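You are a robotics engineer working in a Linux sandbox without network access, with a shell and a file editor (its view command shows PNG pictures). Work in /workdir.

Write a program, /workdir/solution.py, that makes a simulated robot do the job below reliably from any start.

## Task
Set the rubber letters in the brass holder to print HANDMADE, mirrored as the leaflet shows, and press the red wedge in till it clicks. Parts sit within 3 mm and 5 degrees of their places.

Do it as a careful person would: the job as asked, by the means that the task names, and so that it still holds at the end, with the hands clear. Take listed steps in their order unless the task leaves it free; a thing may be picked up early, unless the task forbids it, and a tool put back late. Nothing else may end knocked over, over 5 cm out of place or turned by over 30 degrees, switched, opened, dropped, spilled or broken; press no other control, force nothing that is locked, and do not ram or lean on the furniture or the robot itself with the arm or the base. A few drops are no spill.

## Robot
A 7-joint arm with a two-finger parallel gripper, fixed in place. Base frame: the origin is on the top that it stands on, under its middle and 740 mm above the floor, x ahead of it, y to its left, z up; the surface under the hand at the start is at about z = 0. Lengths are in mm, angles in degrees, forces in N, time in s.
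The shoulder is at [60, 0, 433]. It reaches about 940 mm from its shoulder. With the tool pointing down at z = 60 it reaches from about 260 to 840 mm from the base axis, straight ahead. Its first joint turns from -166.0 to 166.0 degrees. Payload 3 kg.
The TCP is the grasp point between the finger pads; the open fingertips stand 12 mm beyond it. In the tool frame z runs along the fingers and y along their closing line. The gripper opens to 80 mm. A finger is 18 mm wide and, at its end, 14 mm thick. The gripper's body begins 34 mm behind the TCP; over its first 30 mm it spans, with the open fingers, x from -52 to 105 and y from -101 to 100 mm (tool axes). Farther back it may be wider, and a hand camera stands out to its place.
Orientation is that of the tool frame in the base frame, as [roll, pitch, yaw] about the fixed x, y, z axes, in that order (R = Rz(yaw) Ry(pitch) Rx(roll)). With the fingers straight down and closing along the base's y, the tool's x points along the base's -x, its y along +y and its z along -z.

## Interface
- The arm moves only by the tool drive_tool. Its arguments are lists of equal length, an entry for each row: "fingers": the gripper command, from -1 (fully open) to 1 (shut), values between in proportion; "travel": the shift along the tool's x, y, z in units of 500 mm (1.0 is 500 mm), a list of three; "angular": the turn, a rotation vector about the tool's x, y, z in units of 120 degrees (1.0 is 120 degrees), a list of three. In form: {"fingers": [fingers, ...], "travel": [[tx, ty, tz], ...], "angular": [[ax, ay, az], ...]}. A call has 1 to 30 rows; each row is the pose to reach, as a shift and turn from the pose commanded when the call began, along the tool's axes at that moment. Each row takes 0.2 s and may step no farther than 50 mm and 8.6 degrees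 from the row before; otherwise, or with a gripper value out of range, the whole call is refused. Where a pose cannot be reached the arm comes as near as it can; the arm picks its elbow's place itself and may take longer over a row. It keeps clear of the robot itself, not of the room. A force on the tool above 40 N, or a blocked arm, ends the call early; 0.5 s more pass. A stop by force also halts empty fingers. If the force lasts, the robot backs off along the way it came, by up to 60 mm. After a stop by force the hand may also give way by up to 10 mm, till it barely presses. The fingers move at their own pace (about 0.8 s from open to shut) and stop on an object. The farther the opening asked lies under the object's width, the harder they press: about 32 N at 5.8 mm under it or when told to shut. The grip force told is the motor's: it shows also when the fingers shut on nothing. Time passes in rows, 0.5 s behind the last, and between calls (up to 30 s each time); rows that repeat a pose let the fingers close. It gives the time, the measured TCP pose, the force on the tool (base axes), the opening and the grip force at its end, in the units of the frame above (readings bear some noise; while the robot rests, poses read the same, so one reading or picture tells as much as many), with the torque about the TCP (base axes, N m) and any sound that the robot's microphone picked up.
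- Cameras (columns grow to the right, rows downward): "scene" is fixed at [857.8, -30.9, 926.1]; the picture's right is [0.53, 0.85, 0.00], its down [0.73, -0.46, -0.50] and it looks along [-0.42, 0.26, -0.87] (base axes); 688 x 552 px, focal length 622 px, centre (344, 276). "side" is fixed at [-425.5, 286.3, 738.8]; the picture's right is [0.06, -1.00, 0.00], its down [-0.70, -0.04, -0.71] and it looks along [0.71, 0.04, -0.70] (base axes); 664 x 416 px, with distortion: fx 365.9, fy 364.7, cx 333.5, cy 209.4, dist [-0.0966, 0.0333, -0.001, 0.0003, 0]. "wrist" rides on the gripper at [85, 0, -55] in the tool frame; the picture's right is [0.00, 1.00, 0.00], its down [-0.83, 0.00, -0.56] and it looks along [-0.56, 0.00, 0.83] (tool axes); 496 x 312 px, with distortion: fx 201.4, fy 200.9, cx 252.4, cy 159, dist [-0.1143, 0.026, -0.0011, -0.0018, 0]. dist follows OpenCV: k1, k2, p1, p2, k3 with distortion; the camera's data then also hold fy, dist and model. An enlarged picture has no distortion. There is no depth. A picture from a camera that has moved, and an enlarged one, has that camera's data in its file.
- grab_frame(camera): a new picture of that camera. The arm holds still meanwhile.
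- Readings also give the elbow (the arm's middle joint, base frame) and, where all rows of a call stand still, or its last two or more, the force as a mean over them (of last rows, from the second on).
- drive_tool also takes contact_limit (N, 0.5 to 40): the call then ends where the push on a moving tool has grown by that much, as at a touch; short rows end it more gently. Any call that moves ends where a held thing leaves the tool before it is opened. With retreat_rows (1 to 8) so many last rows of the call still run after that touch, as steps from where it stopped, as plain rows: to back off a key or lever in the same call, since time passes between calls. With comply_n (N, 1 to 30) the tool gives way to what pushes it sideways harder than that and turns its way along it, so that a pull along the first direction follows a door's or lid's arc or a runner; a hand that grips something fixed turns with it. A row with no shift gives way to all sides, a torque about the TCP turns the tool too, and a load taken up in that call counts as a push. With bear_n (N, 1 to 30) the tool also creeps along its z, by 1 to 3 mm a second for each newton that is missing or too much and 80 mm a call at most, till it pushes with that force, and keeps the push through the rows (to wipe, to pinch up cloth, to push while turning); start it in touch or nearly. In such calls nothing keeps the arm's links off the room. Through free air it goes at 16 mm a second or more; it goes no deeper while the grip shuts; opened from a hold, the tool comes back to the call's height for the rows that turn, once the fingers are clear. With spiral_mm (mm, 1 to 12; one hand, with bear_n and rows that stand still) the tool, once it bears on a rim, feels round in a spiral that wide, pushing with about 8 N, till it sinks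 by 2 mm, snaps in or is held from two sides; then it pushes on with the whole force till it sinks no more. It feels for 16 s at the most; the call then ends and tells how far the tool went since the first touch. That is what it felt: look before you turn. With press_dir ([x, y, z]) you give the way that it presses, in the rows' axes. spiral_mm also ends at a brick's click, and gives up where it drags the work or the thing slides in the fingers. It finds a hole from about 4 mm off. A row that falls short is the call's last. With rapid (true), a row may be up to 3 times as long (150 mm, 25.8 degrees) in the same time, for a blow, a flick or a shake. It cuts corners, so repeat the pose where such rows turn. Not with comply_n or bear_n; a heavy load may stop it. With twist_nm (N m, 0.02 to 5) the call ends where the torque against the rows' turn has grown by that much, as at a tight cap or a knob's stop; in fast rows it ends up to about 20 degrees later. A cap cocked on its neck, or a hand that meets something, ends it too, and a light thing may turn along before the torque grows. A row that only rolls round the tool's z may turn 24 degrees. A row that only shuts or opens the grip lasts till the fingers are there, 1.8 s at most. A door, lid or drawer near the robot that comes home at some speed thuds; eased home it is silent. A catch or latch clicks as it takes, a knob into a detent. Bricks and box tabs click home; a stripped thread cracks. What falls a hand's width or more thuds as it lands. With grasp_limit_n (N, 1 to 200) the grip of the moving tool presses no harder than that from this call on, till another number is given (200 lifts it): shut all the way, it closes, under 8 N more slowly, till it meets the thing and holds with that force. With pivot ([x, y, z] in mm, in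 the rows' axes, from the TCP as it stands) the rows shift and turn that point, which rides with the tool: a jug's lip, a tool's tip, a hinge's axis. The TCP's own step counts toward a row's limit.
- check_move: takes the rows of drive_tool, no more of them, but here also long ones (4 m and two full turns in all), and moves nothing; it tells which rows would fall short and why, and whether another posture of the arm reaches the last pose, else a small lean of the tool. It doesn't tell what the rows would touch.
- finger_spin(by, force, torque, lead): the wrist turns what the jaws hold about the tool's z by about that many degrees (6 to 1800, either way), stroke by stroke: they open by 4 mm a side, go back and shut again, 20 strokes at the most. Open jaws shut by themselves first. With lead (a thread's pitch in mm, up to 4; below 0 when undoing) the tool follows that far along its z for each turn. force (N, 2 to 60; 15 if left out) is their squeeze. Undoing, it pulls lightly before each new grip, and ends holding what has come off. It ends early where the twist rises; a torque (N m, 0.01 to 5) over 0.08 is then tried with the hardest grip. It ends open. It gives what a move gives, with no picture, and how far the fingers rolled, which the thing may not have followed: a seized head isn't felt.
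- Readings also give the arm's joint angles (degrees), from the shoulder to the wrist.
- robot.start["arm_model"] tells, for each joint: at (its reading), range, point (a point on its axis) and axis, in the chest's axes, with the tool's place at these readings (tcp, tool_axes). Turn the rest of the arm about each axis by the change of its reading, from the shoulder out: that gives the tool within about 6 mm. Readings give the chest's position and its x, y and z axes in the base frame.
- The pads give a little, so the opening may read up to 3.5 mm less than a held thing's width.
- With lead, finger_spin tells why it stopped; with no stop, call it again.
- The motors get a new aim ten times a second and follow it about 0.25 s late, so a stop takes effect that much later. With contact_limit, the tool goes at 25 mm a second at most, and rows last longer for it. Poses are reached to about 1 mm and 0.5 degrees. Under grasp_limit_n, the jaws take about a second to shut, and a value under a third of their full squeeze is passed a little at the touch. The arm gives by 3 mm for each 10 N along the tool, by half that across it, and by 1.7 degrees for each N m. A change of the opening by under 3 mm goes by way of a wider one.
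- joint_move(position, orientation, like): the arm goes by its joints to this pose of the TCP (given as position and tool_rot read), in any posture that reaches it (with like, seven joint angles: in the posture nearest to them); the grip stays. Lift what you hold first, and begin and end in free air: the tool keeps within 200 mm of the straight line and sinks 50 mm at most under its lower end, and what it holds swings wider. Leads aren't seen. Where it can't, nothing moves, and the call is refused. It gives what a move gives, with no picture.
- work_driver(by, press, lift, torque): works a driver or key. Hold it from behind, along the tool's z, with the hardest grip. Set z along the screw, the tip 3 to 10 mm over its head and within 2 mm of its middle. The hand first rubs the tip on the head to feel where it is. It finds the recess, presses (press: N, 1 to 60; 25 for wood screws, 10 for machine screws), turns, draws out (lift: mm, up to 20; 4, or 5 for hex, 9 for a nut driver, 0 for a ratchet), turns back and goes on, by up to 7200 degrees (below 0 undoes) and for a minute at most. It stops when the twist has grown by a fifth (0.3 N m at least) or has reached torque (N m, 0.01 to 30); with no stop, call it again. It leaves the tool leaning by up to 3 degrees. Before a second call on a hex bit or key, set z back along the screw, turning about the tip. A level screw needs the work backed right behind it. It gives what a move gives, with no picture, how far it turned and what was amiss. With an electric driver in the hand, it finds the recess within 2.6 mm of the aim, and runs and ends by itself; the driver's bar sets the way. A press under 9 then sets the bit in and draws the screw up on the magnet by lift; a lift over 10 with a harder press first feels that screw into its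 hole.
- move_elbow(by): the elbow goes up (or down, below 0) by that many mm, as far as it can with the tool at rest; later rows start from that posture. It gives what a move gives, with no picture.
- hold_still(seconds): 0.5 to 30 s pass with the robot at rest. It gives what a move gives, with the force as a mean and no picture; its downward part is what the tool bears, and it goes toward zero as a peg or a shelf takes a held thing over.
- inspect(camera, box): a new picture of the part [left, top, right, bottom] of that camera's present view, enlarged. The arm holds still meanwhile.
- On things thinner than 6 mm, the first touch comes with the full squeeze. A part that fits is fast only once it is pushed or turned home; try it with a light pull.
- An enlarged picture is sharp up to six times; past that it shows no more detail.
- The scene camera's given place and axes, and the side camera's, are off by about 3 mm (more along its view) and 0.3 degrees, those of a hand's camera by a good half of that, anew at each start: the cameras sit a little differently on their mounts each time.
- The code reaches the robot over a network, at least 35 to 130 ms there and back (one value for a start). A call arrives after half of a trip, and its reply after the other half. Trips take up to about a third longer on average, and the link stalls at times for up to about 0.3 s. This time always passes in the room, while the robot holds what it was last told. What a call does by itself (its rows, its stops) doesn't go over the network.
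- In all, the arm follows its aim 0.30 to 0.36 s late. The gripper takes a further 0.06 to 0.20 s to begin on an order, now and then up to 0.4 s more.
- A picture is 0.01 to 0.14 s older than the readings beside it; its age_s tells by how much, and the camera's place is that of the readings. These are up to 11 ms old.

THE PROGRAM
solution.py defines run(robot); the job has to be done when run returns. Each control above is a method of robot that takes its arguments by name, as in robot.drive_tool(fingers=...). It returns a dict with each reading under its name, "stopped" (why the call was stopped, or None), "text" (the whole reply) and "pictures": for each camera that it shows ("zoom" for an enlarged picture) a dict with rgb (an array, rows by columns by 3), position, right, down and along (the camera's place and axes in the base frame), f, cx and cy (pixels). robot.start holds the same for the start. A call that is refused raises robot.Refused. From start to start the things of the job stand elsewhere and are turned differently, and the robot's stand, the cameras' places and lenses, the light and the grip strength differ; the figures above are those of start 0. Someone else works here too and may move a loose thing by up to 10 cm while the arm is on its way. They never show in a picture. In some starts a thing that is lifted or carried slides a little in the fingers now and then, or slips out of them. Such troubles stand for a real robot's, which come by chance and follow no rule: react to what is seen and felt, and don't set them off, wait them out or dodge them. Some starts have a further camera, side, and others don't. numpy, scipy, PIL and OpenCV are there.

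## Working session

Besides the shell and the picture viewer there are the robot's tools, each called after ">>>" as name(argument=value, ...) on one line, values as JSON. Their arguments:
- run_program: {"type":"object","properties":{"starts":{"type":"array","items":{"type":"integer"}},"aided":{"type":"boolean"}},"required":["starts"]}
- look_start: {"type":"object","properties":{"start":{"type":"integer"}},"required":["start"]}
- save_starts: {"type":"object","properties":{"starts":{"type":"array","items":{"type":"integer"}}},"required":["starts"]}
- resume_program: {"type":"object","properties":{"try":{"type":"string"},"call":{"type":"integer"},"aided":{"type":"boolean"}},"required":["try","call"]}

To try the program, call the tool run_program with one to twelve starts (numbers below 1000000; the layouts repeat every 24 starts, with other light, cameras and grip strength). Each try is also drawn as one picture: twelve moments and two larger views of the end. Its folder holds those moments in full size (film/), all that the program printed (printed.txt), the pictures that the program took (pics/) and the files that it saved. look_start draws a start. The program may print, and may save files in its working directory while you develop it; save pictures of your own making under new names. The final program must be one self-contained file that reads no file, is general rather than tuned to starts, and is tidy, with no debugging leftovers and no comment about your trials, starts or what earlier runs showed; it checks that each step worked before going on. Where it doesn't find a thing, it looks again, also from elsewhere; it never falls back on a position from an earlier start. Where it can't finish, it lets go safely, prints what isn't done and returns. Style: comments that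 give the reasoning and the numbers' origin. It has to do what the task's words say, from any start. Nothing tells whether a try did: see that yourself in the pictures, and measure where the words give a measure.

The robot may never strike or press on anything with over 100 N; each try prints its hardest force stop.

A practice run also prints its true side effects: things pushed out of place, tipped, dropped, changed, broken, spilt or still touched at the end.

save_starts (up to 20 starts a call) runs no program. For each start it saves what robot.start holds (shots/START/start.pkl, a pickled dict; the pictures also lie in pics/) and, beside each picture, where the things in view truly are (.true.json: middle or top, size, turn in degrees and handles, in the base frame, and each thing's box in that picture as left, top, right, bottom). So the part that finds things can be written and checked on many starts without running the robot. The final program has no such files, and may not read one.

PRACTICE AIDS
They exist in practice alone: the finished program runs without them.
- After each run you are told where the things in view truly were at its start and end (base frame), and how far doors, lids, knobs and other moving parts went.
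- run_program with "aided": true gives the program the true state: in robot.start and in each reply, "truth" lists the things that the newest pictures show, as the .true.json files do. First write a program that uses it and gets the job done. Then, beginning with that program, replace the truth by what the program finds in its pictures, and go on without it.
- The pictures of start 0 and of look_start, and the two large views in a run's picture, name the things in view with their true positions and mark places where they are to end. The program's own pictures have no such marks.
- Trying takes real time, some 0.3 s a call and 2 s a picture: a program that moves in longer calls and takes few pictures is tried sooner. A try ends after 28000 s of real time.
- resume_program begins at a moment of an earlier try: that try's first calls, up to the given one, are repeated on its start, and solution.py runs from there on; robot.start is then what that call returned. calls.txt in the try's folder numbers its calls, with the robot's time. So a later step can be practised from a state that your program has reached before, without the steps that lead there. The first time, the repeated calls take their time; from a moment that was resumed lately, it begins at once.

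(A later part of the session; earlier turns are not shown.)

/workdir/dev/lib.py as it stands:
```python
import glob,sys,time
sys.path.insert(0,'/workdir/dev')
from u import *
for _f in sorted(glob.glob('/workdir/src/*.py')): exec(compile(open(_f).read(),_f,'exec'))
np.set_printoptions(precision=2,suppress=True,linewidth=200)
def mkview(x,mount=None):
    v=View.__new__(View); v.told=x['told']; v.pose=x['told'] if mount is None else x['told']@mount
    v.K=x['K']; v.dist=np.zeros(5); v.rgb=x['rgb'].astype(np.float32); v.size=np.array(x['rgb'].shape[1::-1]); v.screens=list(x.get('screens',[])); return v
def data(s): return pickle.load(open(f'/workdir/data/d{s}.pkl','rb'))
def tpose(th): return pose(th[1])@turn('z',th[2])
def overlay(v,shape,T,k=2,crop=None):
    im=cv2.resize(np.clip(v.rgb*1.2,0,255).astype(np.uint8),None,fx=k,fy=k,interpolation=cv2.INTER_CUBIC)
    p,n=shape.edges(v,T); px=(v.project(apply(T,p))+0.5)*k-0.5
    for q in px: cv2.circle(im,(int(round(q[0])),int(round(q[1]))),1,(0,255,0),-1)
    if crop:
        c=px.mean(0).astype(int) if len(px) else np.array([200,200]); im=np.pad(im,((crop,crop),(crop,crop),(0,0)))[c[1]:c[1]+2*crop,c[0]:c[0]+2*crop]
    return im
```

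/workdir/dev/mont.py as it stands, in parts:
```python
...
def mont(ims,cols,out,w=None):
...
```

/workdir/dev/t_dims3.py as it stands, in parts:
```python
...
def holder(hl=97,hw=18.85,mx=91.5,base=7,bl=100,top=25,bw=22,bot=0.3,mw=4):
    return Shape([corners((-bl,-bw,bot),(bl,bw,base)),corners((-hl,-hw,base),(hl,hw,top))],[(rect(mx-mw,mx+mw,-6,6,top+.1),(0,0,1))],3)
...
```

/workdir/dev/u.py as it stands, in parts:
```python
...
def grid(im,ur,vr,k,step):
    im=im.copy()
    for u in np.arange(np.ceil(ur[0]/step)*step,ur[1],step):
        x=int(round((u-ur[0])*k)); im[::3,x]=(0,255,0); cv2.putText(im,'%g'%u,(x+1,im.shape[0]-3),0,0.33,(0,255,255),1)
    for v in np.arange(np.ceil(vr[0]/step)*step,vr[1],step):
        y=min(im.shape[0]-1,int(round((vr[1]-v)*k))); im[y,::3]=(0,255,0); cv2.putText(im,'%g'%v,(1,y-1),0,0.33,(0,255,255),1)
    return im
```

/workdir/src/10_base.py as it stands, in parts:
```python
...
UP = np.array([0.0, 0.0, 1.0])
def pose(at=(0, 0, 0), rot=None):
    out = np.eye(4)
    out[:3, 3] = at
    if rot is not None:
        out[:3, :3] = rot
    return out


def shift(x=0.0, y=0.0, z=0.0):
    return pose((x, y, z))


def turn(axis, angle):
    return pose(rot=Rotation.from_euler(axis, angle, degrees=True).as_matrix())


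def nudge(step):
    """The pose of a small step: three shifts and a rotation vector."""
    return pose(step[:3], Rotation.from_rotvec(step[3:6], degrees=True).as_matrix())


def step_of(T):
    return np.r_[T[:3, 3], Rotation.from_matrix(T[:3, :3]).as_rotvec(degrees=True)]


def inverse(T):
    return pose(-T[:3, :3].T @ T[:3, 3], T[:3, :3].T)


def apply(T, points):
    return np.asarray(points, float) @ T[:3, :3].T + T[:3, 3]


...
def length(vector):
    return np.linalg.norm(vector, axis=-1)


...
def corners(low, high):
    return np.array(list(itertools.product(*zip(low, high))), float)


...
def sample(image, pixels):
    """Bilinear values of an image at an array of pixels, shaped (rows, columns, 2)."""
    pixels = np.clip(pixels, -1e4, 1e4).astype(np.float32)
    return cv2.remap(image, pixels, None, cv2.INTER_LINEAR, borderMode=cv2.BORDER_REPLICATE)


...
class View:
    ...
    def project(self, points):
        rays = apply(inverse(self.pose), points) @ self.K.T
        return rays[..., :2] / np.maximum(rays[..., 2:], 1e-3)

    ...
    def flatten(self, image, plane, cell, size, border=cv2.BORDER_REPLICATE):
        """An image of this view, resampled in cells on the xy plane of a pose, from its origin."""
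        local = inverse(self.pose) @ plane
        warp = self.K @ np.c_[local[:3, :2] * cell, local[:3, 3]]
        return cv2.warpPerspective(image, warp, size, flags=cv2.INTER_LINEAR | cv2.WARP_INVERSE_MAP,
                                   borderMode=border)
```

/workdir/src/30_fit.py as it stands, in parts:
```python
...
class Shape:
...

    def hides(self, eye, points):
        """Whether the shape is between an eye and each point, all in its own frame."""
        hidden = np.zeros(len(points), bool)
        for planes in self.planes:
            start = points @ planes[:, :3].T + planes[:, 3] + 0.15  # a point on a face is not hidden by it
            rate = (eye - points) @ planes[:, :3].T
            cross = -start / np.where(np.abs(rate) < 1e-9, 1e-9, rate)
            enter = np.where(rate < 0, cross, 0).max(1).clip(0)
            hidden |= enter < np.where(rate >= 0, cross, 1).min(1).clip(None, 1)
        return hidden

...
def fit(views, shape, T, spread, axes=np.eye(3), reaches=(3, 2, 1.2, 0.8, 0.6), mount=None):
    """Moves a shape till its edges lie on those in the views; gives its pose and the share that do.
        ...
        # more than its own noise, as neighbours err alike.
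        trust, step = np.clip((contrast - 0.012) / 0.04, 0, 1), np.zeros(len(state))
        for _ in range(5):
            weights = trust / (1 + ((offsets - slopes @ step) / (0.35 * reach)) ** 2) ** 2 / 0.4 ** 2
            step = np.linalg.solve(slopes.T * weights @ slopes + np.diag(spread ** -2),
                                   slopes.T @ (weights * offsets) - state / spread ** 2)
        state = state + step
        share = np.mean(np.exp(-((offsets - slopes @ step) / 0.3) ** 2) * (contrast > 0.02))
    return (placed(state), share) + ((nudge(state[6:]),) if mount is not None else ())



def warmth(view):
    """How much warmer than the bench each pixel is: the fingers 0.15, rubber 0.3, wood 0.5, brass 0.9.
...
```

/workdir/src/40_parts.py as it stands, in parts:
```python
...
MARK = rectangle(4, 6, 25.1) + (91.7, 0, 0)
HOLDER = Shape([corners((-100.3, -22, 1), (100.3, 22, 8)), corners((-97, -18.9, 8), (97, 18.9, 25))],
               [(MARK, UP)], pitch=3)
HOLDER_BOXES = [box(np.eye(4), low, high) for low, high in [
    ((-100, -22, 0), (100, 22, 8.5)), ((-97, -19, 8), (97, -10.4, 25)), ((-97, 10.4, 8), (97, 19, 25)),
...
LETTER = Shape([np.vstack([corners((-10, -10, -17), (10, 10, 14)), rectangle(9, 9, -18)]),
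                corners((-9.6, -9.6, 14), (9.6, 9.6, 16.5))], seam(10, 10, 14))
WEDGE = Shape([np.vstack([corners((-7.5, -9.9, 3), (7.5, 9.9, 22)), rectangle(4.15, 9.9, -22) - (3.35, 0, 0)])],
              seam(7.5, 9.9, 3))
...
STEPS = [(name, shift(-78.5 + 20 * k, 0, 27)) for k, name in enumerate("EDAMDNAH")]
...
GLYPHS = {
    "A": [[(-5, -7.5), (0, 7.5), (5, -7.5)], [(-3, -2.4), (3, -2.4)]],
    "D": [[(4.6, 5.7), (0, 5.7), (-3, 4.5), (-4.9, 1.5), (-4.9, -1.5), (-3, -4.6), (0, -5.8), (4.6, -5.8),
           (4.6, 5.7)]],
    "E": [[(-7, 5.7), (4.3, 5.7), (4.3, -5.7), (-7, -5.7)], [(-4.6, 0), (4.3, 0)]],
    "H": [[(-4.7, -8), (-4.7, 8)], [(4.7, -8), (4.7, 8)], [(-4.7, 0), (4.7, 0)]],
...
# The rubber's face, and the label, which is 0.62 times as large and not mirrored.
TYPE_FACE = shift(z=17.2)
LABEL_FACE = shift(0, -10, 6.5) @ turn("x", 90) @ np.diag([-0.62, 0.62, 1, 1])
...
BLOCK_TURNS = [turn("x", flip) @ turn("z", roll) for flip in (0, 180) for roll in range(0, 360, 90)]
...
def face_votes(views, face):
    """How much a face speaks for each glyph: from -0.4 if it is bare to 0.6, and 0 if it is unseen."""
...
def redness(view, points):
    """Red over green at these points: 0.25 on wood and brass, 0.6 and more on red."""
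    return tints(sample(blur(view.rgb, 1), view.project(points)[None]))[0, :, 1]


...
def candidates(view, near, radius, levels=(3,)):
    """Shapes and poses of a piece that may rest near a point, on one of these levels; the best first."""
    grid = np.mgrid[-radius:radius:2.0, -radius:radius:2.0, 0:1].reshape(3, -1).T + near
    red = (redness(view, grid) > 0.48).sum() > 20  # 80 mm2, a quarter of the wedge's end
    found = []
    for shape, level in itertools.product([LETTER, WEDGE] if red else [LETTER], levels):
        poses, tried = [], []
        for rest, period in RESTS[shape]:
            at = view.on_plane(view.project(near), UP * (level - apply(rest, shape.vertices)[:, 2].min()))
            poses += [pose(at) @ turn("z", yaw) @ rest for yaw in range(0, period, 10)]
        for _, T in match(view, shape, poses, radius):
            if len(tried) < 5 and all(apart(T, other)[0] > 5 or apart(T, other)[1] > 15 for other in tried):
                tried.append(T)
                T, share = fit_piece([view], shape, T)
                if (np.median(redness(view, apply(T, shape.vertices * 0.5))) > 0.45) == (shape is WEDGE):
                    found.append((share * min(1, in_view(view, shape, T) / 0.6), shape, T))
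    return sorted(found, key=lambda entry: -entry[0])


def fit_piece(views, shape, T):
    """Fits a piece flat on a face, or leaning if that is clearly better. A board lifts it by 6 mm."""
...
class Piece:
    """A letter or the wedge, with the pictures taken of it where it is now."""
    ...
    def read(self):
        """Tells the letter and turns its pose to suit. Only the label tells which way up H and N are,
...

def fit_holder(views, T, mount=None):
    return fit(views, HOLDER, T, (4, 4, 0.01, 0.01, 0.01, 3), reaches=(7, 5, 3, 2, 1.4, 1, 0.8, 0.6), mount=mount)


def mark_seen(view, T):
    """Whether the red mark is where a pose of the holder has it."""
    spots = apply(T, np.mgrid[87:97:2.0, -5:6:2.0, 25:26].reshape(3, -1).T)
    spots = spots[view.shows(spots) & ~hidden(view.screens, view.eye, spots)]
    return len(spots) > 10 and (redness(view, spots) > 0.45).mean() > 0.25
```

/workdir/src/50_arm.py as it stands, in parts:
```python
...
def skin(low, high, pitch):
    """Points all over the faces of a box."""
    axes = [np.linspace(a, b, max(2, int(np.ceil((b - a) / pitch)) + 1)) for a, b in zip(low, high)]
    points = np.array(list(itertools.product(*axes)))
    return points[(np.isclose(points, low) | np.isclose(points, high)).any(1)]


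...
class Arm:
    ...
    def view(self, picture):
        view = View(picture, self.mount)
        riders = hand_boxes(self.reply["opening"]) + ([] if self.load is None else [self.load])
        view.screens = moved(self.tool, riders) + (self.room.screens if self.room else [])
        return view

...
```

```bash
cd /workdir/runs/011_start19; ls; wc log.txt; head -150 log.txt | cut -c1-230
```

```text
calls.txt
film
film.png
log.txt
pics
printed.txt
shots.pkl
solution.py
  1441  25341 158121 log.txt
  survey ()
    locate_leaflet  -> ([481.4 438.    0.    0.    0.   -1.1], 0.72) 
  14.6    locate_leaflet  -> ([480.2 438.2   0.    0.    0.   -1.4], 0.73) 
  14.6    find_holder ()
  14.6      search ([474.8 218.2   0. ], .)
  16.7               fit fit_holder #[4] [ 0.4  1.8 -0.   0.   0.   0.8] 0.72 ()
  16.7               fit fit_holder #[5] [-0.3 -1.8 -0.  -0.  -0.   0.8] 0.73 ()
  16.7          spot_holder (view, [500.  293.9  15. ]) -> True [ 509.2  301.4   -0.    -0.     0.  -159.2]
  16.7        look  -> view loose  doubts ()
  16.7      search  -> True 
  16.7    calibrate ()
  34.1         fit fit_holder #[6, 7, 8, 9, 10, 11, 12, 13] [-1.2  1.1 -0.  -0.   0.   0.1] 0.73 ([-0.8  0.8 -1.4  0.3 -0.2 -0.2])
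  34.1         fit fit_holder #[6, 7, 8, 9, 10, 11, 12, 13] [ 0.  0. -0. -0. -0. -0.] 0.72 ([-0.8  0.8 -1.5  0.3 -0.2 -0.2])
  34.1    calibrate  -> True 
  34.1    take_stock ([510.7 300.8  -0. ])
  34.1      search ([510.7 300.8  -0. ], ., 130)
  37.2          examine ([327.6 147.6  15. ], 19.36) -> None (<H? [330.3 151.4  18.7] up[-0.01, -0.0, 1.0]>)
  37.2          examine ([826.3 197.   15. ], 18.75) -> None (<None? [828.  197.5  15.4] up[0.04, 0.01, 1.0]>)
  37.2          examine ([659.4 108.7  15. ], 17.95) -> None (<M [658.4 111.9  17.9] up[0.0, 0.0, 1.0]>)
  37.2          examine ([401.3 133.3  15. ], 17.93) -> None (<None? [402.5 135.3  16.1] up[-0.0, -0.0, 1.0]>)
  37.2          examine ([754.1 377.5  15. ], 17.84) -> None (<N [750.5 377.1  18.9] up[0.01, -0.0, 1.0]>)
  37.2          examine ([658.7 386.4  15. ], 17.75) -> None (<wedge [652.5 385.2  19.9] up[-0.0, 0.0, 1.0]>)
  37.2          examine ([674.7 174.6  15. ], 17.71) -> None (<None? [671.6 177.2  20.1] up[0.0, -0.0, -1.0]>)
  37.2          examine ([500.6 151.4  15. ], 17.06) -> None (<D [500.7 154.7  19.1] up[0.01, 0.01, 1.0]>)
  37.2        look  -> view loose H?M?Nw?D doubts ()
  37.2        study (<None? [828.  197.5  15.4] up[0.04, 0.01, 1.0]>)
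  52.4          see (<None? [828.  197.5  15.4] up[0.04, 0.01, 1.0]>) -> True <None? [818.6 201.4  23.5] up[-0.02, 0.03, 1.0]> truth ter o err [-0.4  0.4 -0.5]
  59.0          see (<None? [818.6 201.4  23.5] up[-0.02, 0.03, 1.0]>) -> True <None? [820.8 198.5  21.3] up[-0.02, 0.01, 1.0]> truth ter o err [ 1.8 -2.5 -2.7]
  62.9          see (<None? [820.8 198.5  21.3] up[-0.02, 0.01, 1.0]>) -> True <None? [819.2 201.3  24.8] up[-0.02, 0.01, 1.0]> truth ter o err [0.2 0.3 0.8]
  62.9        study (<None? [402.5 135.3  16.1] up[-0.0, -0.0, 1.0]>)
  71.3          see (<None? [402.5 135.3  16.1] up[-0.0, -0.0, 1.0]>) -> True <E [402.4 134.4  15.7] up[-0.01, 0.06, 1.0]> truth ter e err [-1.6 -0.6 -2.3]
  71.3        study (<None? [671.6 177.2  20.1] up[0.0, -0.0, -1.0]>)
  78.7          see (<None? [671.6 177.2  20.1] up[0.0, -0.0, -1.0]>) -> True <A [671.1 177.7  23.8] up[0.02, -0.01, 1.0]> truth ter a err [ 0.1  0.7 -0.2]
  84.2          examine ([369.8 360.5  15. ], 16.61) -> None (<A [371.5 360.4  19.1] up[-0.0, -0.0, 1.0]>)
  84.2          examine ([264.9 398.4  15. ], 15.02) -> None (<D [260.3 392.3  18. ] up[0.01, -0.0, 1.0]>)
  84.2        look  -> view loose H?MENwADAD doubts ()
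  84.2      search  -> True 
  84.2  advance ()
  84.2    study (<E [402.4 134.4  15.7] up[-0.01, 0.06, 1.0]>)
  84.2    grip  -> Grip(w20 [  0.  -0.  15. 180.   0.   0.]  [[-1.0, -2.0, 28.0], [-1.0, -2.0, 75.0]] J[  11.   22.    8.  159.   -1.   -2. -141.]) 
  84.2    take (<E [402.4 134.4  15.7] up[-0.01, 0.06, 1.0]>, Grip(w20 [  0.  -0.  15. 180.   0.   0.]  [[-1.0, -2.0, 28.0], [-1.0, -2.0, 75.0]] J[  11.   22.    8.  159.   -1.   -2. -141.]))
  92.4        examine ([186.2 206.6  15. ], 15.08) -> None (<None? [173.1 210.6  20.7] up[0.0, -0.0, 1.0]>)
  92.4      look  -> view loose H?MENwADAD? doubts ()
  94.8      see (<E [402.4 134.4  15.7] up[-0.01, 0.06, 1.0]>) -> True <E [403.6 134.6  18.7] up[0.01, -0.0, 1.0]> truth ter e err [-0.4 -0.4  0.7]
  99.2      see (<E [403.6 134.6  18.7] up[0.01, -0.0, 1.0]>) -> True <E [403.7 134.6  18.9] up[0.01, -0.0, 1.0]> truth ter e err [-0.3 -0.4  0.9]
 111.7    take  -> Grip(w20 [  0.9   0.3  15.6 180.   -0.2   0.1]  [[-1.0, -2.0, 28.0], [-1.0, -2.0, 75.0]] J[  11.   22.    8.  159.   -1.   -2. -141.]) 
 111.7    bring (<E [403.7 134.6  18.9] up[0.01, -0.0, 1.0]>, Grip(w20 [  0.9   0.3  15.6 180.   -0.2   0.1]  [[-1.0, -2.0, 28.0], [-1.0, -2.0, 75.0]] J[  11.   22.    8.  159.   -1.   -2. -141.]), [-78.5   0.   27.    0.    0.   
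 111.7      feel_hold (<E [403.7 134.6  18.9] up[0.01, -0.0, 1.0]>, Grip(w20 [  0.9   0.3  15.6 180.   -0.2   0.1]  [[-1.0, -2.0, 28.0], [-1.0, -2.0, 75.0]] J[  11.   22.    8.  159.   -1.   -2. -141.]))
 111.7           fit refit #[35] [ 0.1 -0.3  0.2  0.1 -0.5 -0.1] 0.89 ()
 111.7      feel_hold  -> Grip(w20 [  0.9   0.   15.4 180.    0.   -0.7]  [[-1.0, -2.0, 28.0], [-1.0, -2.0, 75.0]] J[  11.   22.    8.  159.   -1.   -2. -141.]) 
 111.7      place  -> Place([ 584.1  328.7   27.    -0.     0.  -159.1] True) 
 118.5      look  -> view loose H?MNwADAD? doubts ()
 118.5           fit fit_holder #[37] [-0.4 -0.3  0.  -0.   0.   0. ] 0.77 ()
 118.5      track_holder  -> True [ 510.9  301.2   -0.     0.     0.  -159.1] err [-0.1  0.2] -0.1
 118.5      feel_hold (<E [403.7 134.6  18.9] up[0.01, -0.0, 1.0]>, Grip(w20 [  0.9   0.   15.4 180.    0.   -0.7]  [[-1.0, -2.0, 28.0], [-1.0, -2.0, 75.0]] J[  11.   22.    8.  159.   -1.   -2. -141.]))
 118.5           fit refit #[38] [-1.  -0.4 -0.1  0.1 -0.2 -0.1] 0.91 ()
 118.5      feel_hold  -> Grip(w20 [  2.   -0.   15.5 180.    0.   -1. ]  [[-1.0, -2.0, 28.0], [-1.0, -2.0, 75.0]] J[  11.   22.    8.  159.   -1.   -2. -141.]) 
 118.5      insert (<E [403.7 134.6  18.9] up[0.01, -0.0, 1.0]>, Grip(w20 [  2.   -0.   15.5 180.    0.   -1. ]  [[-1.0, -2.0, 28.0], [-1.0, -2.0, 75.0]] J[  11.   22.    8.  159.   -1.   -2. -141.]), [-78.5   0.   27.    0.    0.
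 131.1        STOP stopped in row 6: the force on the tool changed by as much as was asked; the commanded pose now lies on the row's line, as far along as the tool got [581.9, 328.5, 50.4] [-0.6, 0.6, 0.2] 18.9 []
 135.1        STOP stopped in row 12: the force on the tool changed by as much as was asked; the commanded pose now lies on the row's line, as far along as the tool got [581.7, 328.3, 43.7] [-0.3, -0.6, 0.0] 18.9 []
 141.3  advance ()
 141.3    confirm (<E? [583.6 329.   28.2] up[-0.0, 0.0, 1.0]>)
 141.3           fit fit_holder #[40] [ 0.1  0.2  0.  -0.   0.  -0. ] 0.72 ()
 141.3      track_holder  -> True [ 510.9  301.     0.     0.     0.  -159.1] err [-0.1  0. ] -0.1
 141.3      seated (0)
 141.3           fit seated #[41] [ 0.  -0.2  0.  -0.1 -1.2 -0.1] 0.89 ()
 141.3      seated  -> <E [584.2 329.2  27. ] up[0.02, -0.0, 1.0]> 
 141.3    confirm  -> True 
 141.3  advance ()
 141.3    study (<D [500.7 154.7  19.1] up[0.01, 0.01, 1.0]>)
 141.3    grip  -> Grip(w20 [  2.  -0.  13. 180.   0.   0.]  [[0.0, 0.0, 28.0], [0.0, 0.0, 71.0]] J[ 19.  29.   1. 140.   1.  12.  84.]) 
 141.3    take (<D [500.7 154.7  19.1] up[0.01, 0.01, 1.0]>, Grip(w20 [  2.  -0.  13. 180.   0.   0.]  [[0.0, 0.0, 28.0], [0.0, 0.0, 71.0]] J[ 19.  29.   1. 140.   1.  12.  84.]))
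 148.7      look  -> view loose H?MNwADAD? doubts ()
 149.8      see (<D [500.7 154.7  19.1] up[0.01, 0.01, 1.0]>) -> True <D [502.8 152.8  19.3] up[0.02, 0.0, 1.0]> truth ter d err [0.8 0.8 1.3]
 154.2      see (<D [502.8 152.8  19.3] up[0.02, 0.0, 1.0]>) -> True <D [503.  152.7  19.1] up[0.02, 0.0, 1.0]> truth ter d err [1.  0.7 1.1]
 167.0    take  -> Grip(w20 [  1.4   0.1  12.7 179.8  -0.2  -0.3]  [[0.0, 0.0, 28.0], [0.0, 0.0, 71.0]] J[ 19.  29.   1. 140.   1.  12.  84.]) 
 167.0    bring (<D [503.  152.7  19.1] up[0.02, 0.0, 1.0]>, Grip(w20 [  1.4   0.1  12.7 179.8  -0.2  -0.3]  [[0.0, 0.0, 28.0], [0.0, 0.0, 71.0]] J[ 19.  29.   1. 140.   1.  12.  84.]), [-58.5   0.   27.    0.    0.    0. ])
 167.0      feel_hold (<D [503.  152.7  19.1] up[0.02, 0.0, 1.0]>, Grip(w20 [  1.4   0.1  12.7 179.8  -0.2  -0.3]  [[0.0, 0.0, 28.0], [0.0, 0.0, 71.0]] J[ 19.  29.   1. 140.   1.  12.  84.]))
 167.0           fit refit #[45] [-1.3 -0.5 -0.6  0.  -0.3 -0.1] 0.90 ()
 167.0      feel_hold  -> Grip(w20 [  2.8   0.   13.3 180.    0.   -0.7]  [[0.0, 0.0, 28.0], [0.0, 0.0, 71.0]] J[ 19.  29.   1. 140.   1.  12.  84.]) 
 167.0      place  -> Place([ 565.6  321.9   27.     0.     0.  -159.1] True) 
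 171.4      look  -> view loose H?MNwAAD? doubts ()
 171.4           fit fit_holder #[47] [ 0.   0.7  0.   0.  -0.  -0.1] 0.65 ()
 171.4      track_holder  -> True [ 548.4  315.     0.    -0.    -0.  -159.2] err [37.4 14. ] -0.2
 171.4      find_holder ()
 174.5          examine ([431.7 270.3  15. ], 23.28) -> None (<None? [428.9 263.   15. ] up[-1.0, 0.0, -0.0]>)
 174.5        look  -> view loose H?MNwAAD?? doubts ()
 174.5             fit fit_holder #[50] [-0.5 -0.2  0.   0.   0.   0. ] 0.60 ()
 174.5        track_holder  -> True [ 499.6  296.2    0.     0.    -0.  -159.2] err [-11.4  -4.8] -0.2
 174.5      feel_hold (<D [503.  152.7  19.1] up[0.02, 0.0, 1.0]>, Grip(w20 [  2.8   0.   13.3 180.    0.   -0.7]  [[0.0, 0.0, 28.0], [0.0, 0.0, 71.0]] J[ 19.  29.   1. 140.   1.  12.  84.]))
 174.5           fit refit #[51] [ 0.3 -0.   0.4 -0.   0.   0. ] 0.90 ()
 174.5      feel_hold  -> Grip(w20 [  2.5   0.   12.9 180.   -0.   -0.7]  [[0.0, 0.0, 28.0], [0.0, 0.0, 71.0]] J[ 19.  29.   1. 140.   1.  12.  84.]) 
 174.5      place  -> Place([ 554.3  317.    27.     0.    -0.  -159.2] True) 
 180.4      look  -> view loose H?MNwAAD?? doubts ()
 180.4           fit fit_holder #[53] [-0.  0.  0.  0. -0.  0.] 0.72 ()
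 180.4      track_holder  -> True [ 546.   314.3    0.    -0.    -0.  -159.1] err [35.  13.3] -0.1
 180.4      find_holder ()
 183.5          examine ([436.4 279.2  15. ], 15.85) -> None (<None? [437.8 274.8  14.7] up[-0.05, 0.13, 0.99]>)
 183.5          examine ([425.7 267.5  15. ], 18.31) -> None (<None? [437.8 274.8  14.7] up[-0.05, 0.13, 0.99]>, <None? [428.7 263.   19.7] up[0.05, 0.2, -0.98]>)
 183.5          examine ([421.7 285.9  15. ], 13.82) -> None (<None? [424.2 277.3  19.8] up[0.0, -0.0, 1.0]>)
 183.5        look  -> view loose H?MNwAAD?? doubts ()
 183.5             fit fit_holder #[58] [-0.1  1.1  0.   0.   0.  -0.1] 0.53 ()
 183.5        track_holder  -> True [ 507.   298.9    0.     0.    -0.  -159.2] err [-4.  -2.1] -0.2
 183.5      feel_hold (<D [503.  152.7  19.1] up[0.02, 0.0, 1.0]>, Grip(w20 [  2.5   0.   12.9 180.   -0.   -0.7]  [[0.0, 0.0, 28.0], [0.0, 0.0, 71.0]] J[ 19.  29.   1. 140.   1.  12.  84.]))
 183.5           fit refit #[59] [-0.1 -0.1 -0.2 -0.   0.  -0. ] 0.90 ()
 183.5      feel_hold  -> Grip(w20 [  2.6  -0.   13.2 180.   -0.   -0.7]  [[0.0, 0.0, 28.0], [0.0, 0.0, 71.0]] J[ 19.  29.   1. 140.   1.  12.  84.]) 
 183.5      place  -> Place([ 561.7  319.7   27.     0.    -0.  -159.2] True) 
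 194.3      look  -> view loose H?MNwAAD?? doubts ()
 194.3           fit fit_holder #[61] [-0.6  0.   0.  -0.  -0.  -0. ] 0.68 ()
 194.3      track_holder  -> True [ 555.8  317.9    0.    -0.    -0.  -159.2] err [44.8 16.9] -0.2
 194.3      find_holder ()
 197.3          examine ([443.9 269.4  15. ], 20.77) -> None (<None? [424.2 277.3  19.8] up[0.0, -0.0, 1.0]>, <None? [431.7 260.7  19. ] up[-0.0, -0.0, -1.0]>)
 197.3        look  -> view loose H?MNwAAD??? doubts ()
 197.3             fit fit_holder #[64] [ 3.8  0.2  0.   0.  -0.   0. ] 0.48 ()
 197.3        track_holder  -> False [ 555.8  317.9    0.    -0.    -0.  -159.2] err [44.8 16.9] -0.2
 203.0               fit fit_holder #[66] [ 0.6  0.9 -0.   0.   0.   0.2] 0.73 ()
 203.0          track_holder  -> True [ 510.4  300.9   -0.     0.    -0.  -159. ] err [-0.6 -0.1] -0.0
 203.0        look  -> view loose H?MNwAAD??? doubts ()
 203.0             fit fit_holder #[67] [ 0. -0. -0.  0.  0.  0.] 0.73 ()
 203.0        track_holder  -> True [ 510.4  300.9   -0.     0.    -0.  -159. ] err [-0.6 -0.1] -0.0
 203.0      feel_hold (<D [503.  152.7  19.1] up[0.02, 0.0, 1.0]>, Grip(w20 [  2.6  -0.   13.2 180.   -0.   -0.7]  [[0.0, 0.0, 28.0], [0.0, 0.0, 71.0]] J[ 19.  29.   1. 140.   1.  12.  84.]))
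 203.0           fit refit #[68] [-0.3 -0.5 -0.2 -0.1 -0.1 -0.1] 0.87 ()
 203.0      feel_hold  -> Grip(w20 [  3.    0.   13.4 180.   -0.   -0.8]  [[0.0, 0.0, 28.0], [0.0, 0.0, 71.0]] J[ 19.  29.   1. 140.   1.  12.  84.]) 
 203.0      place  -> Place([ 565.   321.8   27.     0.    -0.  -159. ] True) 
 208.7      look  -> view loose H?MNwAAD??? doubts ()
 208.7           fit fit_holder #[70] [-0.4  1.   0.  -0.  -0.  -0.2] 0.65 ()
 208.7      track_holder  -> True [ 551.8  316.1    0.    -0.     0.  -159.2] err [40.8 15.1] -0.2
 208.7      find_holder ()
 211.7          examine ([447.4 277.3  15. ], 16.41) -> None (<None? [424.2 277.3  19.8] up[0.0, -0.0, 1.0]>, <None? [431.7 260.7  19. ] up[-0.0, -0.0, -1.0]>, <None? [447.  277.3  18.3] up[-0.99, -0.11, 0.08]>)
 211.7        look  -> view loose H?MNwAAD???? doubts ()
 211.7             fit fit_holder #[73] [-0.  -0.4  0.  -0.  -0.  -0. ] 0.62 ()
 211.7        track_holder  -> True [ 522.2  305.     0.    -0.     0.  -159.2] err [11.2  4. ] -0.2
 211.7      feel_hold (<D [503.  152.7  19.1] up[0.02, 0.0, 1.0]>, Grip(w20 [  3.    0.   13.4 180.   -0.   -0.8]  [[0.0, 0.0, 28.0], [0.0, 0.0, 71.0]] J[ 19.  29.   1. 140.   1.  12.  84.]))
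 211.7           fit refit #[74] [-0.2  0.2  0.2  0.  -0.   0. ] 0.90 ()
 211.7      feel_hold  -> Grip(w20 [  3.2  -0.   13.1 180.   -0.   -0.9]  [[0.0, 0.0, 28.0], [0.0, 0.0, 71.0]] J[ 19.  29.   1. 140.   1.  12.  84.]) 
 211.7      place  -> Place([ 530.7  212.9   18.    -0.    -0.  -168. ] False) 
 215.8      look  -> view loose H?MNwAAD???? doubts ()
 215.8      feel_hold (<D [503.  152.7  19.1] up[0.02, 0.0, 1.0]>, Grip(w20 [  3.2  -0.   13.1 180.   -0.   -0.9]  [[0.0, 0.0, 28.0], [0.0, 0.0, 71.0]] J[ 19.  29.   1. 140.   1.  12.  84.]))
 215.8           fit refit #[76] [-0.  -0.3  0.1 -0.  -0.4 -0. ] 0.88 ()
 215.8      feel_hold  -> Grip(w20 [  3.3   0.   13.  180.   -0.   -1.5]  [[0.0, 0.0, 28.0], [0.0, 0.0, 71.0]] J[ 19.  29.   1. 140.   1.  12.  84.]) 
 215.8      set_down (<D [503.  152.7  19.1] up[0.02, 0.0, 1.0]>, Grip(w20 [  3.3   0.   13.  180.   -0.   -1.5]  [[0.0, 0.0, 28.0], [0.0, 0.0, 71.0]] J[ 19.  29.   1. 140.   1.  12.  84.]), Place([ 530.7  212.9   18.    -0.    -0
 223.7        STOP stopped in row 10: the force on the tool changed by as much as was asked; the commanded pose now lies on the row's line, as far along as the tool got [527.2, 212.4, 31.8] [0.3, -0.7, -0.3] 19.3 []
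 230.2        see (<D? [530.4 213.2  18.8] up[0.0, -0.01, 1.0]>) -> True <D [529.6 213.   19.6] up[0.02, 0.0, 1.0]> truth ter d err [ 0.6 -0.   1.6]
 230.2  advance ()
 230.2    study (<D [529.6 213.   19.6] up[0.02, 0.0, 1.0]>)
 230.2    grip  -> Grip(w20 [  2.  -0.  13. 180.   0.   0.]  [[-0.0, 0.0, 28.0], [-0.0, 0.0, 71.0]] J[ 24.  32.   0. 131.   0.  18.  12.]) 
 230.2    take (<D [529.6 213.   19.6] up[0.02, 0.0, 1.0]>, Grip(w20 [  2.  -0.  13. 180.   0.   0.]  [[-0.0, 0.0, 28.0], [-0.0, 0.0, 71.0]] J[ 24.  32.   0. 131.   0.  18.  12.]))
 235.9      look  -> view loose H?MNwAAD????D doubts ()
 237.2      see (<D [529.6 213.   19.6] up[0.02, 0.0, 1.0]>) -> True <D [529.7 213.2  19.2] up[0.02, 0.0, 1.0]> truth ter d err [0.7 0.2 1.2]
 241.1      see (<D [529.7 213.2  19.2] up[0.02, 0.0, 1.0]>) -> True <D [529.7 213.3  19.2] up[0.02, 0.0, 1.0]> truth ter d err [0.7 0.3 1.2]
```

```bash
cd /workdir; cat >> dev/lib.py <<'E'
def shots(run):
    import glob
    S=pickle.load(open(glob.glob(f'/workdir/runs/{run:03d}_*/shots.pkl' if isinstance(run,int) else f'/workdir/runs/{run}/shots.pkl')[0],'rb')); V={}
    for x in S:
        x['rgb']=cv2.imdecode(x['jpg'],1); v=mkview(x,x['mount']); v.tool=x['tool']; v.t=x['t']; V[x['n']]=v
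    return V
def show(ims,cols=3,w=None): mont([i.rgb.astype(np.uint8) if isinstance(i,View) else i for i in ims],cols,'/workdir/pics/z.png',w)
E
cd dev; python3 - <<'E'
from lib import *
V=shots(11); show([V[i] for i in (46,47,48,50,41,45,24,25,26)])
E
```

```text
(no output)
```

View /workdir/pics/z.png

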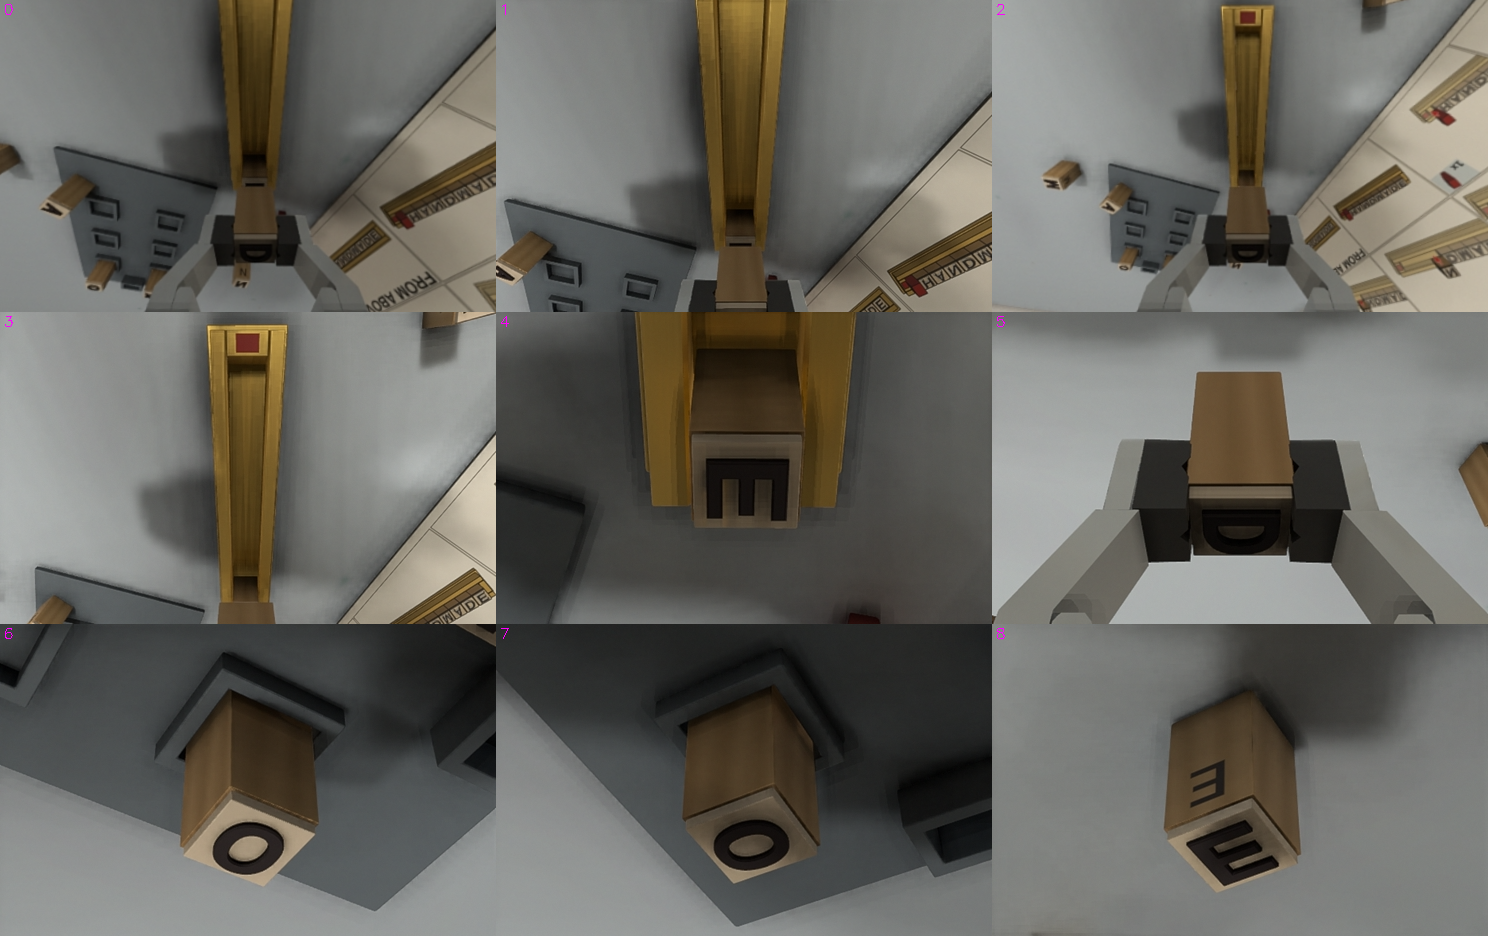

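```bash
cd /workdir/dev; cat t_find.py; python3 - <<'E'
from lib import *
V=shots(11)
for ids,at in (((24,),(819,201,24)),((25,),(819,201,24)),((43,),(502,152,18)),((44,),(502,152,18))):
    vs=[V[i] for i in ids]; c=candidates(vs[0],np.array(at,float),12,(6,))
    T=c[0][2]
    votes=np.array([face_votes(vs,T@b@TYPE_FACE) for b in BLOCK_TURNS]); print(ids,round(c[0][0],2),step_of(T),dict(zip(GLYPHS,votes.max(0).round(2))))
for s in (18,11,3,12):
    D=data(s); print(D.keys(), D['shots'][0].keys(), collections.Counter(x['tag'] for x in D['shots'])); break
E
```

```text
from lib import *
M=pickle.load(open('mounts.pkl','rb')); rng=np.random.default_rng(0)
for s in eval(sys.argv[1]):
    D=data(s)
    for x in D['shots']:
        if x['tag'] not in('far','near'): continue
        th=D['things'][x['name']]; v=mkview(x,M[s]); t=time.time()
        near=v.on_plane(v.project(np.array(th[1])),UP*15)+np.r_[rng.uniform(-7,7,2),0]
        F=locate_piece(v,near,16)
        if not F: print(s,x['tag'],th,'NONE'); continue
        q,sh,T=F[0]; p=Piece(sh,T,[v])
        other=[f[0] for f in F if abs(abs(f[2][:3,2]@T[:3,2])-1)>.03 or f[1] is not sh]
        print(s,x['tag'],th[0][-5:],th[2:],'| q %.2f next %.2f'%(q,max(other+[0])),p.name,p.oriented,(p.centre-th[1]).round(1),'yaw %.0f tilt %.0f'%((heading(p.pose[:3,0])-th[2]+180)%360-180,np.degrees(np.arccos(p.pose[2,2]))),'%.1fs'%(time.time()-t))
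(24,) 0.85 [820.62 198.82  21.76   0.67   0.54  91.32] {'A': np.float64(0.0), 'D': np.float64(0.49), 'E': np.float64(0.13), 'H': np.float64(0.0), 'M': np.float64(0.03), 'N': np.float64(0.0), 'O': np.float64(0.51), 'R': np.float64(0.09), 'S': np.float64(0.22), 'T': np.float64(0.0)}
(25,) 0.81 [821.52 200.32  22.41   0.74   0.5    1.56] {'A': np.float64(0.0), 'D': np.float64(0.48), 'E': np.float64(0.11), 'H': np.float64(0.0), 'M': np.float64(0.1), 'N': np.float64(0.0), 'O': np.float64(0.52), 'R': np.float64(0.13), 'S': np.float64(0.22), 'T': np.float64(0.0)}
(43,) 0.88 [ 502.78  152.79   16.9    40.17 -174.45   -4.89] {'A': np.float64(0.0), 'D': np.float64(0.5), 'E': np.float64(0.19), 'H': np.float64(0.1), 'M': np.float64(0.18), 'N': np.float64(0.12), 'O': np.float64(0.4), 'R': np.float64(0.18), 'S': np.float64(0.17), 'T': np.float64(0.0)}
(44,) 0.9 [ 503.14  152.8    16.33   40.81 -175.27   -0.  ] {'A': np.float64(0.0), 'D': np.float64(0.19), 'E': np.float64(0.09), 'H': np.float64(0.07), 'M': np.float64(0.04), 'N': np.float64(0.0), 'O': np.float64(0.14), 'R': np.float64(0.05), 'S': np.float64(0.09), 'T': np.float64(0.14)}
dict_keys(['s', 'L', 'things', 'shots']) dict_keys(['tag', 'name', 'rgb', 'K', 'told', 'tool']) Counter({'far': 11, 'near': 9, 'survey': 5, 'holder': 3, 'mark': 3, 'end': 3})
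```

```bash
cd /workdir/dev; python3 - <<'E'
from lib import *
V=shots(11); ims=[]
for ids,at in (((24,25,23),(819,201,24)),((42,43,44),(502,152,18))):
    vs=[V[i] for i in ids]; c=candidates(vs[1],np.array(at,float),12,(6,))
    p=Piece(LETTER,c[0][2],vs[1]); T,q=fit_piece(vs,LETTER,p.pose); p.pose=T; p.views=vs; p.read(); print(p.name,step_of(p.pose),q)
    for v in vs:
        f=v.flatten(v.rgb,p.pose@shift(z=18)@shift(-10,-10),0.0625,(321,321)); f=np.clip(f*1.5,0,255).astype(np.uint8).copy()
        for line in GLYPHS['O' if at[0]>800 else 'D']: cv2.polylines(f,[(np.array(line)*16+160).round().astype(np.int32)],False,(0,255,0),1)
        ims.append(grid(f,(-10,10),(-10,10),16,4))
show(ims)
E
```

```text
None [819.08 201.41  25.05   0.29   0.64   1.32] 0.731843326274534
D [502.85 152.87  19.03   2.16  -0.96 115.93] 0.7122923057502426
```

View /workdir/pics/z.png

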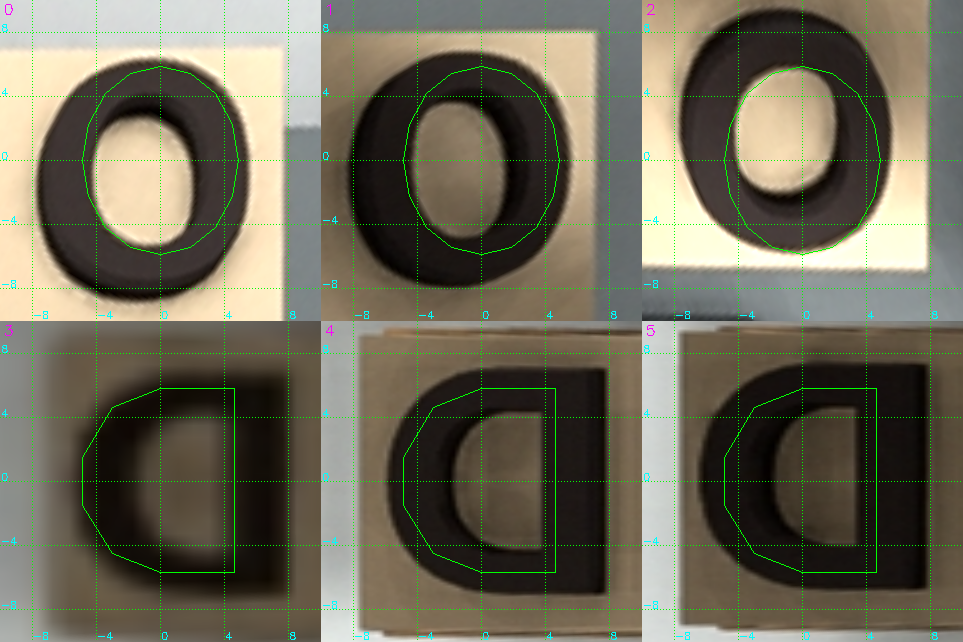

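```bash
cd /workdir/dev; python3 - <<'E'
from lib import *
M=pickle.load(open('mounts.pkl','rb'))
for s in (18,11,3,12):
    D=data(s); W=[];B=[]
    for x in D['shots']:
        v=mkview(x,M[s]); w=warmth(v)
        if x['tag'] in('far','near'):
            th=D['things'][x['name']]
            if 'wedge' in th[0]: continue
            W.append(np.median(sample(w,v.project(corners((-5,-5,-5),(5,5,5))+th[1])[None])))
        if x['tag']=='holder':
            H=tpose(D['things'][0]); B.append(np.percentile(sample(w,v.project(apply(H,skin((-90,-15,0),(90,15,10),5)))[None]),(2,20,50)))
    print(s,np.sort(W).round(2),np.round(B,2).tolist())
V=shots(11); v=V[41]; w=warmth(v); print(w[80,250],w[130,210],w[100,170],w[20,250])
E
```

```text
18 [0.23 0.28 0.3  0.31 0.32 0.33 0.43 0.45 0.54 0.56 0.59 0.6  0.65 0.66 0.66 0.67] [[0.76, 0.87, 0.9], [0.61, 0.86, 0.94], [0.29, 0.56, 0.93]]
11 [0.41 0.41 0.41 0.42 0.42 0.47 0.49 0.5  0.52 0.56 0.65 0.65 0.65 0.66 0.66 0.67 0.69 0.7 ] [[0.84, 0.91, 0.94], [0.71, 0.88, 0.97], [0.55, 0.86, 0.92]]
3 [0.28 0.29 0.31 0.32 0.32 0.34 0.34 0.34 0.34 0.35 0.37 0.4  0.43 0.52 0.53] [[0.83, 0.96, 1.04], [0.9, 0.96, 1.13]]
12 [0.26 0.29 0.31 0.31 0.32 0.34 0.34 0.4  0.42 0.44 0.45 0.46 0.48 0.49] [[0.8, 0.88, 0.92], [0.58, 0.87, 0.91], [-0.01, 0.17, 0.62]]
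0.745408 0.30434388 1.0264761 1.2467332
```

```bash
cd /workdir; python3 - <<'E'
p='src/30_fit.py'; s=open(p).read()
s=s.replace('''    def hides(self, eye, points):''','''    def only(self, keep):
        """The same solid, with only some of its edge points."""
        part = copy.copy(self)
        part.points, part.along, *part.normals = (rows[keep] for rows in (self.points, self.along, *self.normals))
        return part

    def hides(self, eye, points):''')
s=s.replace("(nudge(state[6:]),) if mount is not None else ())\n\n\n\n","(nudge(state[6:]),) if mount is not None else ())\n\n\n")
open(p,'w').write(s)
p='src/40_parts.py'; s=open(p).read()
s=s.replace('''               [(MARK, UP)], pitch=3)
''','''               [(MARK, UP)])
HOLDER_ENDS = HOLDER.only(np.abs(HOLDER.along[:, 1]) > 0.5)
''')
s=s.replace("TYPE_FACE = shift(z=17.2)","TYPE_FACE = shift(z=16.9)")
a=s.index('def fit_holder('); b=s.index('def mark_seen')
s=s[:a]+'''def fit_holder(view, T):
    """Fits the holder. Its long edges fit anywhere along it, so the share is its ends' if that is less."""
    flat, lengthwise, fixed = (4, 4, 0.01, 0.01, 0.01, 3), (10, *[0.01] * 5), [0.01] * 6
    T, _ = fit([view], HOLDER, T, flat, reaches=(7, 5, 3))
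    T, _ = fit([view], HOLDER_ENDS, T, lengthwise, T[:3, :3], (16, 8, 4))
    T, share = fit([view], HOLDER, T, flat, reaches=(3, 2, 1.4, 1, 0.8, 0.6))
    return T, min(share, fit([view], HOLDER_ENDS, T, fixed, reaches=(0.8,))[1] + 0.15)


'''+s[b:]
s=s.replace('''                if (np.median(redness(view, apply(T, shape.vertices * 0.5))) > 0.45) == (shape is WEDGE):
''','''                spots = apply(T, shape.vertices * 0.5)
                is_red = np.median(redness(view, spots)) > 0.45
                is_brass = np.median(sample(warm, view.project(spots)[None])) > 0.8
                if is_red if shape is WEDGE else not (is_red or is_brass):
''').replace('''    found = []
    for shape, level in''','''    found, warm = [], warmth(view)
    for shape, level in''')
open(p,'w').write(s)
E
cd dev; cat > t_h.py <<'E'
from lib import *
V=shots(11); H=pose((510.9,301.1,0))@turn('z',-159.1)
for n in (4,6,7,8,9,10,11,12,13,37,40,47,50,53,58,64,66,67,73):
    v=V[n]; v.screens=[b for b in v.screens if not (length(b[1]-(10,10,18))<1 and b[0][2,3]<40)]+([(H@STEPS[0][1],LETTER.half)] if n>39 else [])
    out=[]; t=time.time()
    for dx in (0,5,-5,12,-12,20,-20,40,-40):
        T,q=fit_holder(v,H@shift(dx,1.5)@turn('z',1)); out.append('%5.1f %.2f'%(step_of(inverse(H)@T)[0],q))
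    print(n,' | '.join(out),'%.1f'%((time.time()-t)/9))
E
OMP_NUM_THREADS=1 python3 t_h.py
```

```text
4   1.4 0.72 |   1.4 0.73 |   1.4 0.72 |   1.4 0.72 |  -4.4 0.34 |  12.1 0.25 | -13.4 0.40 |  33.7 0.19 | -40.6 0.27 0.1
6  -0.0 0.82 |  -0.0 0.80 |  -0.0 0.82 |  13.3 0.33 |  -6.0 0.52 |  21.1 0.23 | -15.3 0.36 |  40.0 0.15 | -25.3 0.51 0.1
7   1.2 0.73 |   1.2 0.74 |   1.2 0.75 |   1.2 0.75 |   1.2 0.75 |  10.6 0.47 | -10.9 0.56 |  33.3 0.44 | -41.1 0.24 0.1
8   1.4 0.70 |   1.3 0.70 |   1.3 0.71 |   1.4 0.71 |   1.4 0.71 |  20.9 0.62 | -31.3 0.31 |  25.8 0.30 | -31.4 0.31 0.1
9   1.2 0.82 |   1.2 0.82 |   1.2 0.82 |   1.2 0.83 |   1.2 0.82 |  10.7 0.31 | -10.8 0.53 |  40.0 0.15 | -41.5 0.17 0.1
10   1.2 0.77 |   1.2 0.77 |   1.2 0.76 |   1.2 0.75 |   1.2 0.78 |   1.2 0.76 | -20.1 0.15 |  24.4 0.41 | -40.0 0.15 0.1
11  -1.7 0.71 |  -1.7 0.71 |  -1.7 0.71 |  -1.7 0.72 |  -1.7 0.71 |   7.6 0.39 | -14.1 0.45 |  35.2 0.47 | -31.5 0.27 0.1
12  -1.6 0.65 |   7.1 0.59 |  -1.5 0.65 |   7.1 0.58 |  -1.5 0.66 |  18.4 0.58 |  -1.5 0.65 |  30.6 0.41 | -40.0 0.15 0.1
13  -1.9 0.76 |  -1.9 0.76 |  -1.9 0.76 |  -1.9 0.77 |  -1.9 0.76 |   7.9 0.26 | -14.1 0.47 |  40.0 0.15 | -35.4 0.25 0.1
37  -0.2 0.75 |  -0.1 0.75 |  -0.2 0.75 |   9.1 0.70 | -14.6 0.15 |   9.1 0.68 | -14.7 0.15 |  36.6 0.24 | -40.0 0.15 0.1
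40  -0.1 0.15 |  -0.0 0.15 |  -0.2 0.15 |   8.1 0.15 |  -0.3 0.15 |  18.2 0.15 |  -0.0 0.15 |  36.1 0.60 | -40.0 0.15 0.1
47  -0.2 0.15 |  -0.3 0.15 |  -0.3 0.15 |   4.8 0.15 | -13.1 0.15 |  14.2 0.15 | -13.3 0.15 |  37.5 0.53 | -39.7 0.15 0.1
50   0.7 0.64 |   1.0 0.60 |   1.0 0.59 |  12.3 0.15 |  -7.3 0.37 |  12.3 0.15 | -20.5 0.44 |  39.3 0.57 | -38.7 0.19 0.2
53   0.3 0.15 |   0.3 0.15 |   0.2 0.15 |  12.8 0.15 | -13.7 0.15 |  17.7 0.15 | -14.3 0.15 |  39.1 0.36 | -40.8 0.15 0.1
58   0.8 0.61 |   0.8 0.61 |   0.8 0.62 |  12.6 0.27 |  -8.7 0.45 |  12.6 0.27 | -21.5 0.34 |  40.1 0.55 | -40.2 0.15 0.2
64   0.6 0.15 |   0.6 0.15 |  -7.2 0.15 |  11.8 0.15 | -12.0 0.15 |  12.0 0.15 | -20.0 0.15 |  38.9 0.57 | -36.7 0.17 0.1
66   0.6 0.74 |   0.6 0.75 |   0.5 0.74 |   0.6 0.74 | -10.1 0.43 |   0.6 0.73 | -10.0 0.42 |  33.9 0.64 | -41.0 0.32 0.2
67   0.6 0.74 |   0.6 0.74 |   0.6 0.75 |   0.6 0.75 | -10.1 0.40 |   0.6 0.74 | -10.1 0.38 |  33.7 0.47 | -35.5 0.33 0.2
73   0.6 0.65 |   8.5 0.15 |  -0.7 0.52 |   8.5 0.15 |  -8.6 0.50 |   8.4 0.15 | -20.7 0.46 |  39.4 0.59 | -36.7 0.16 0.2
```

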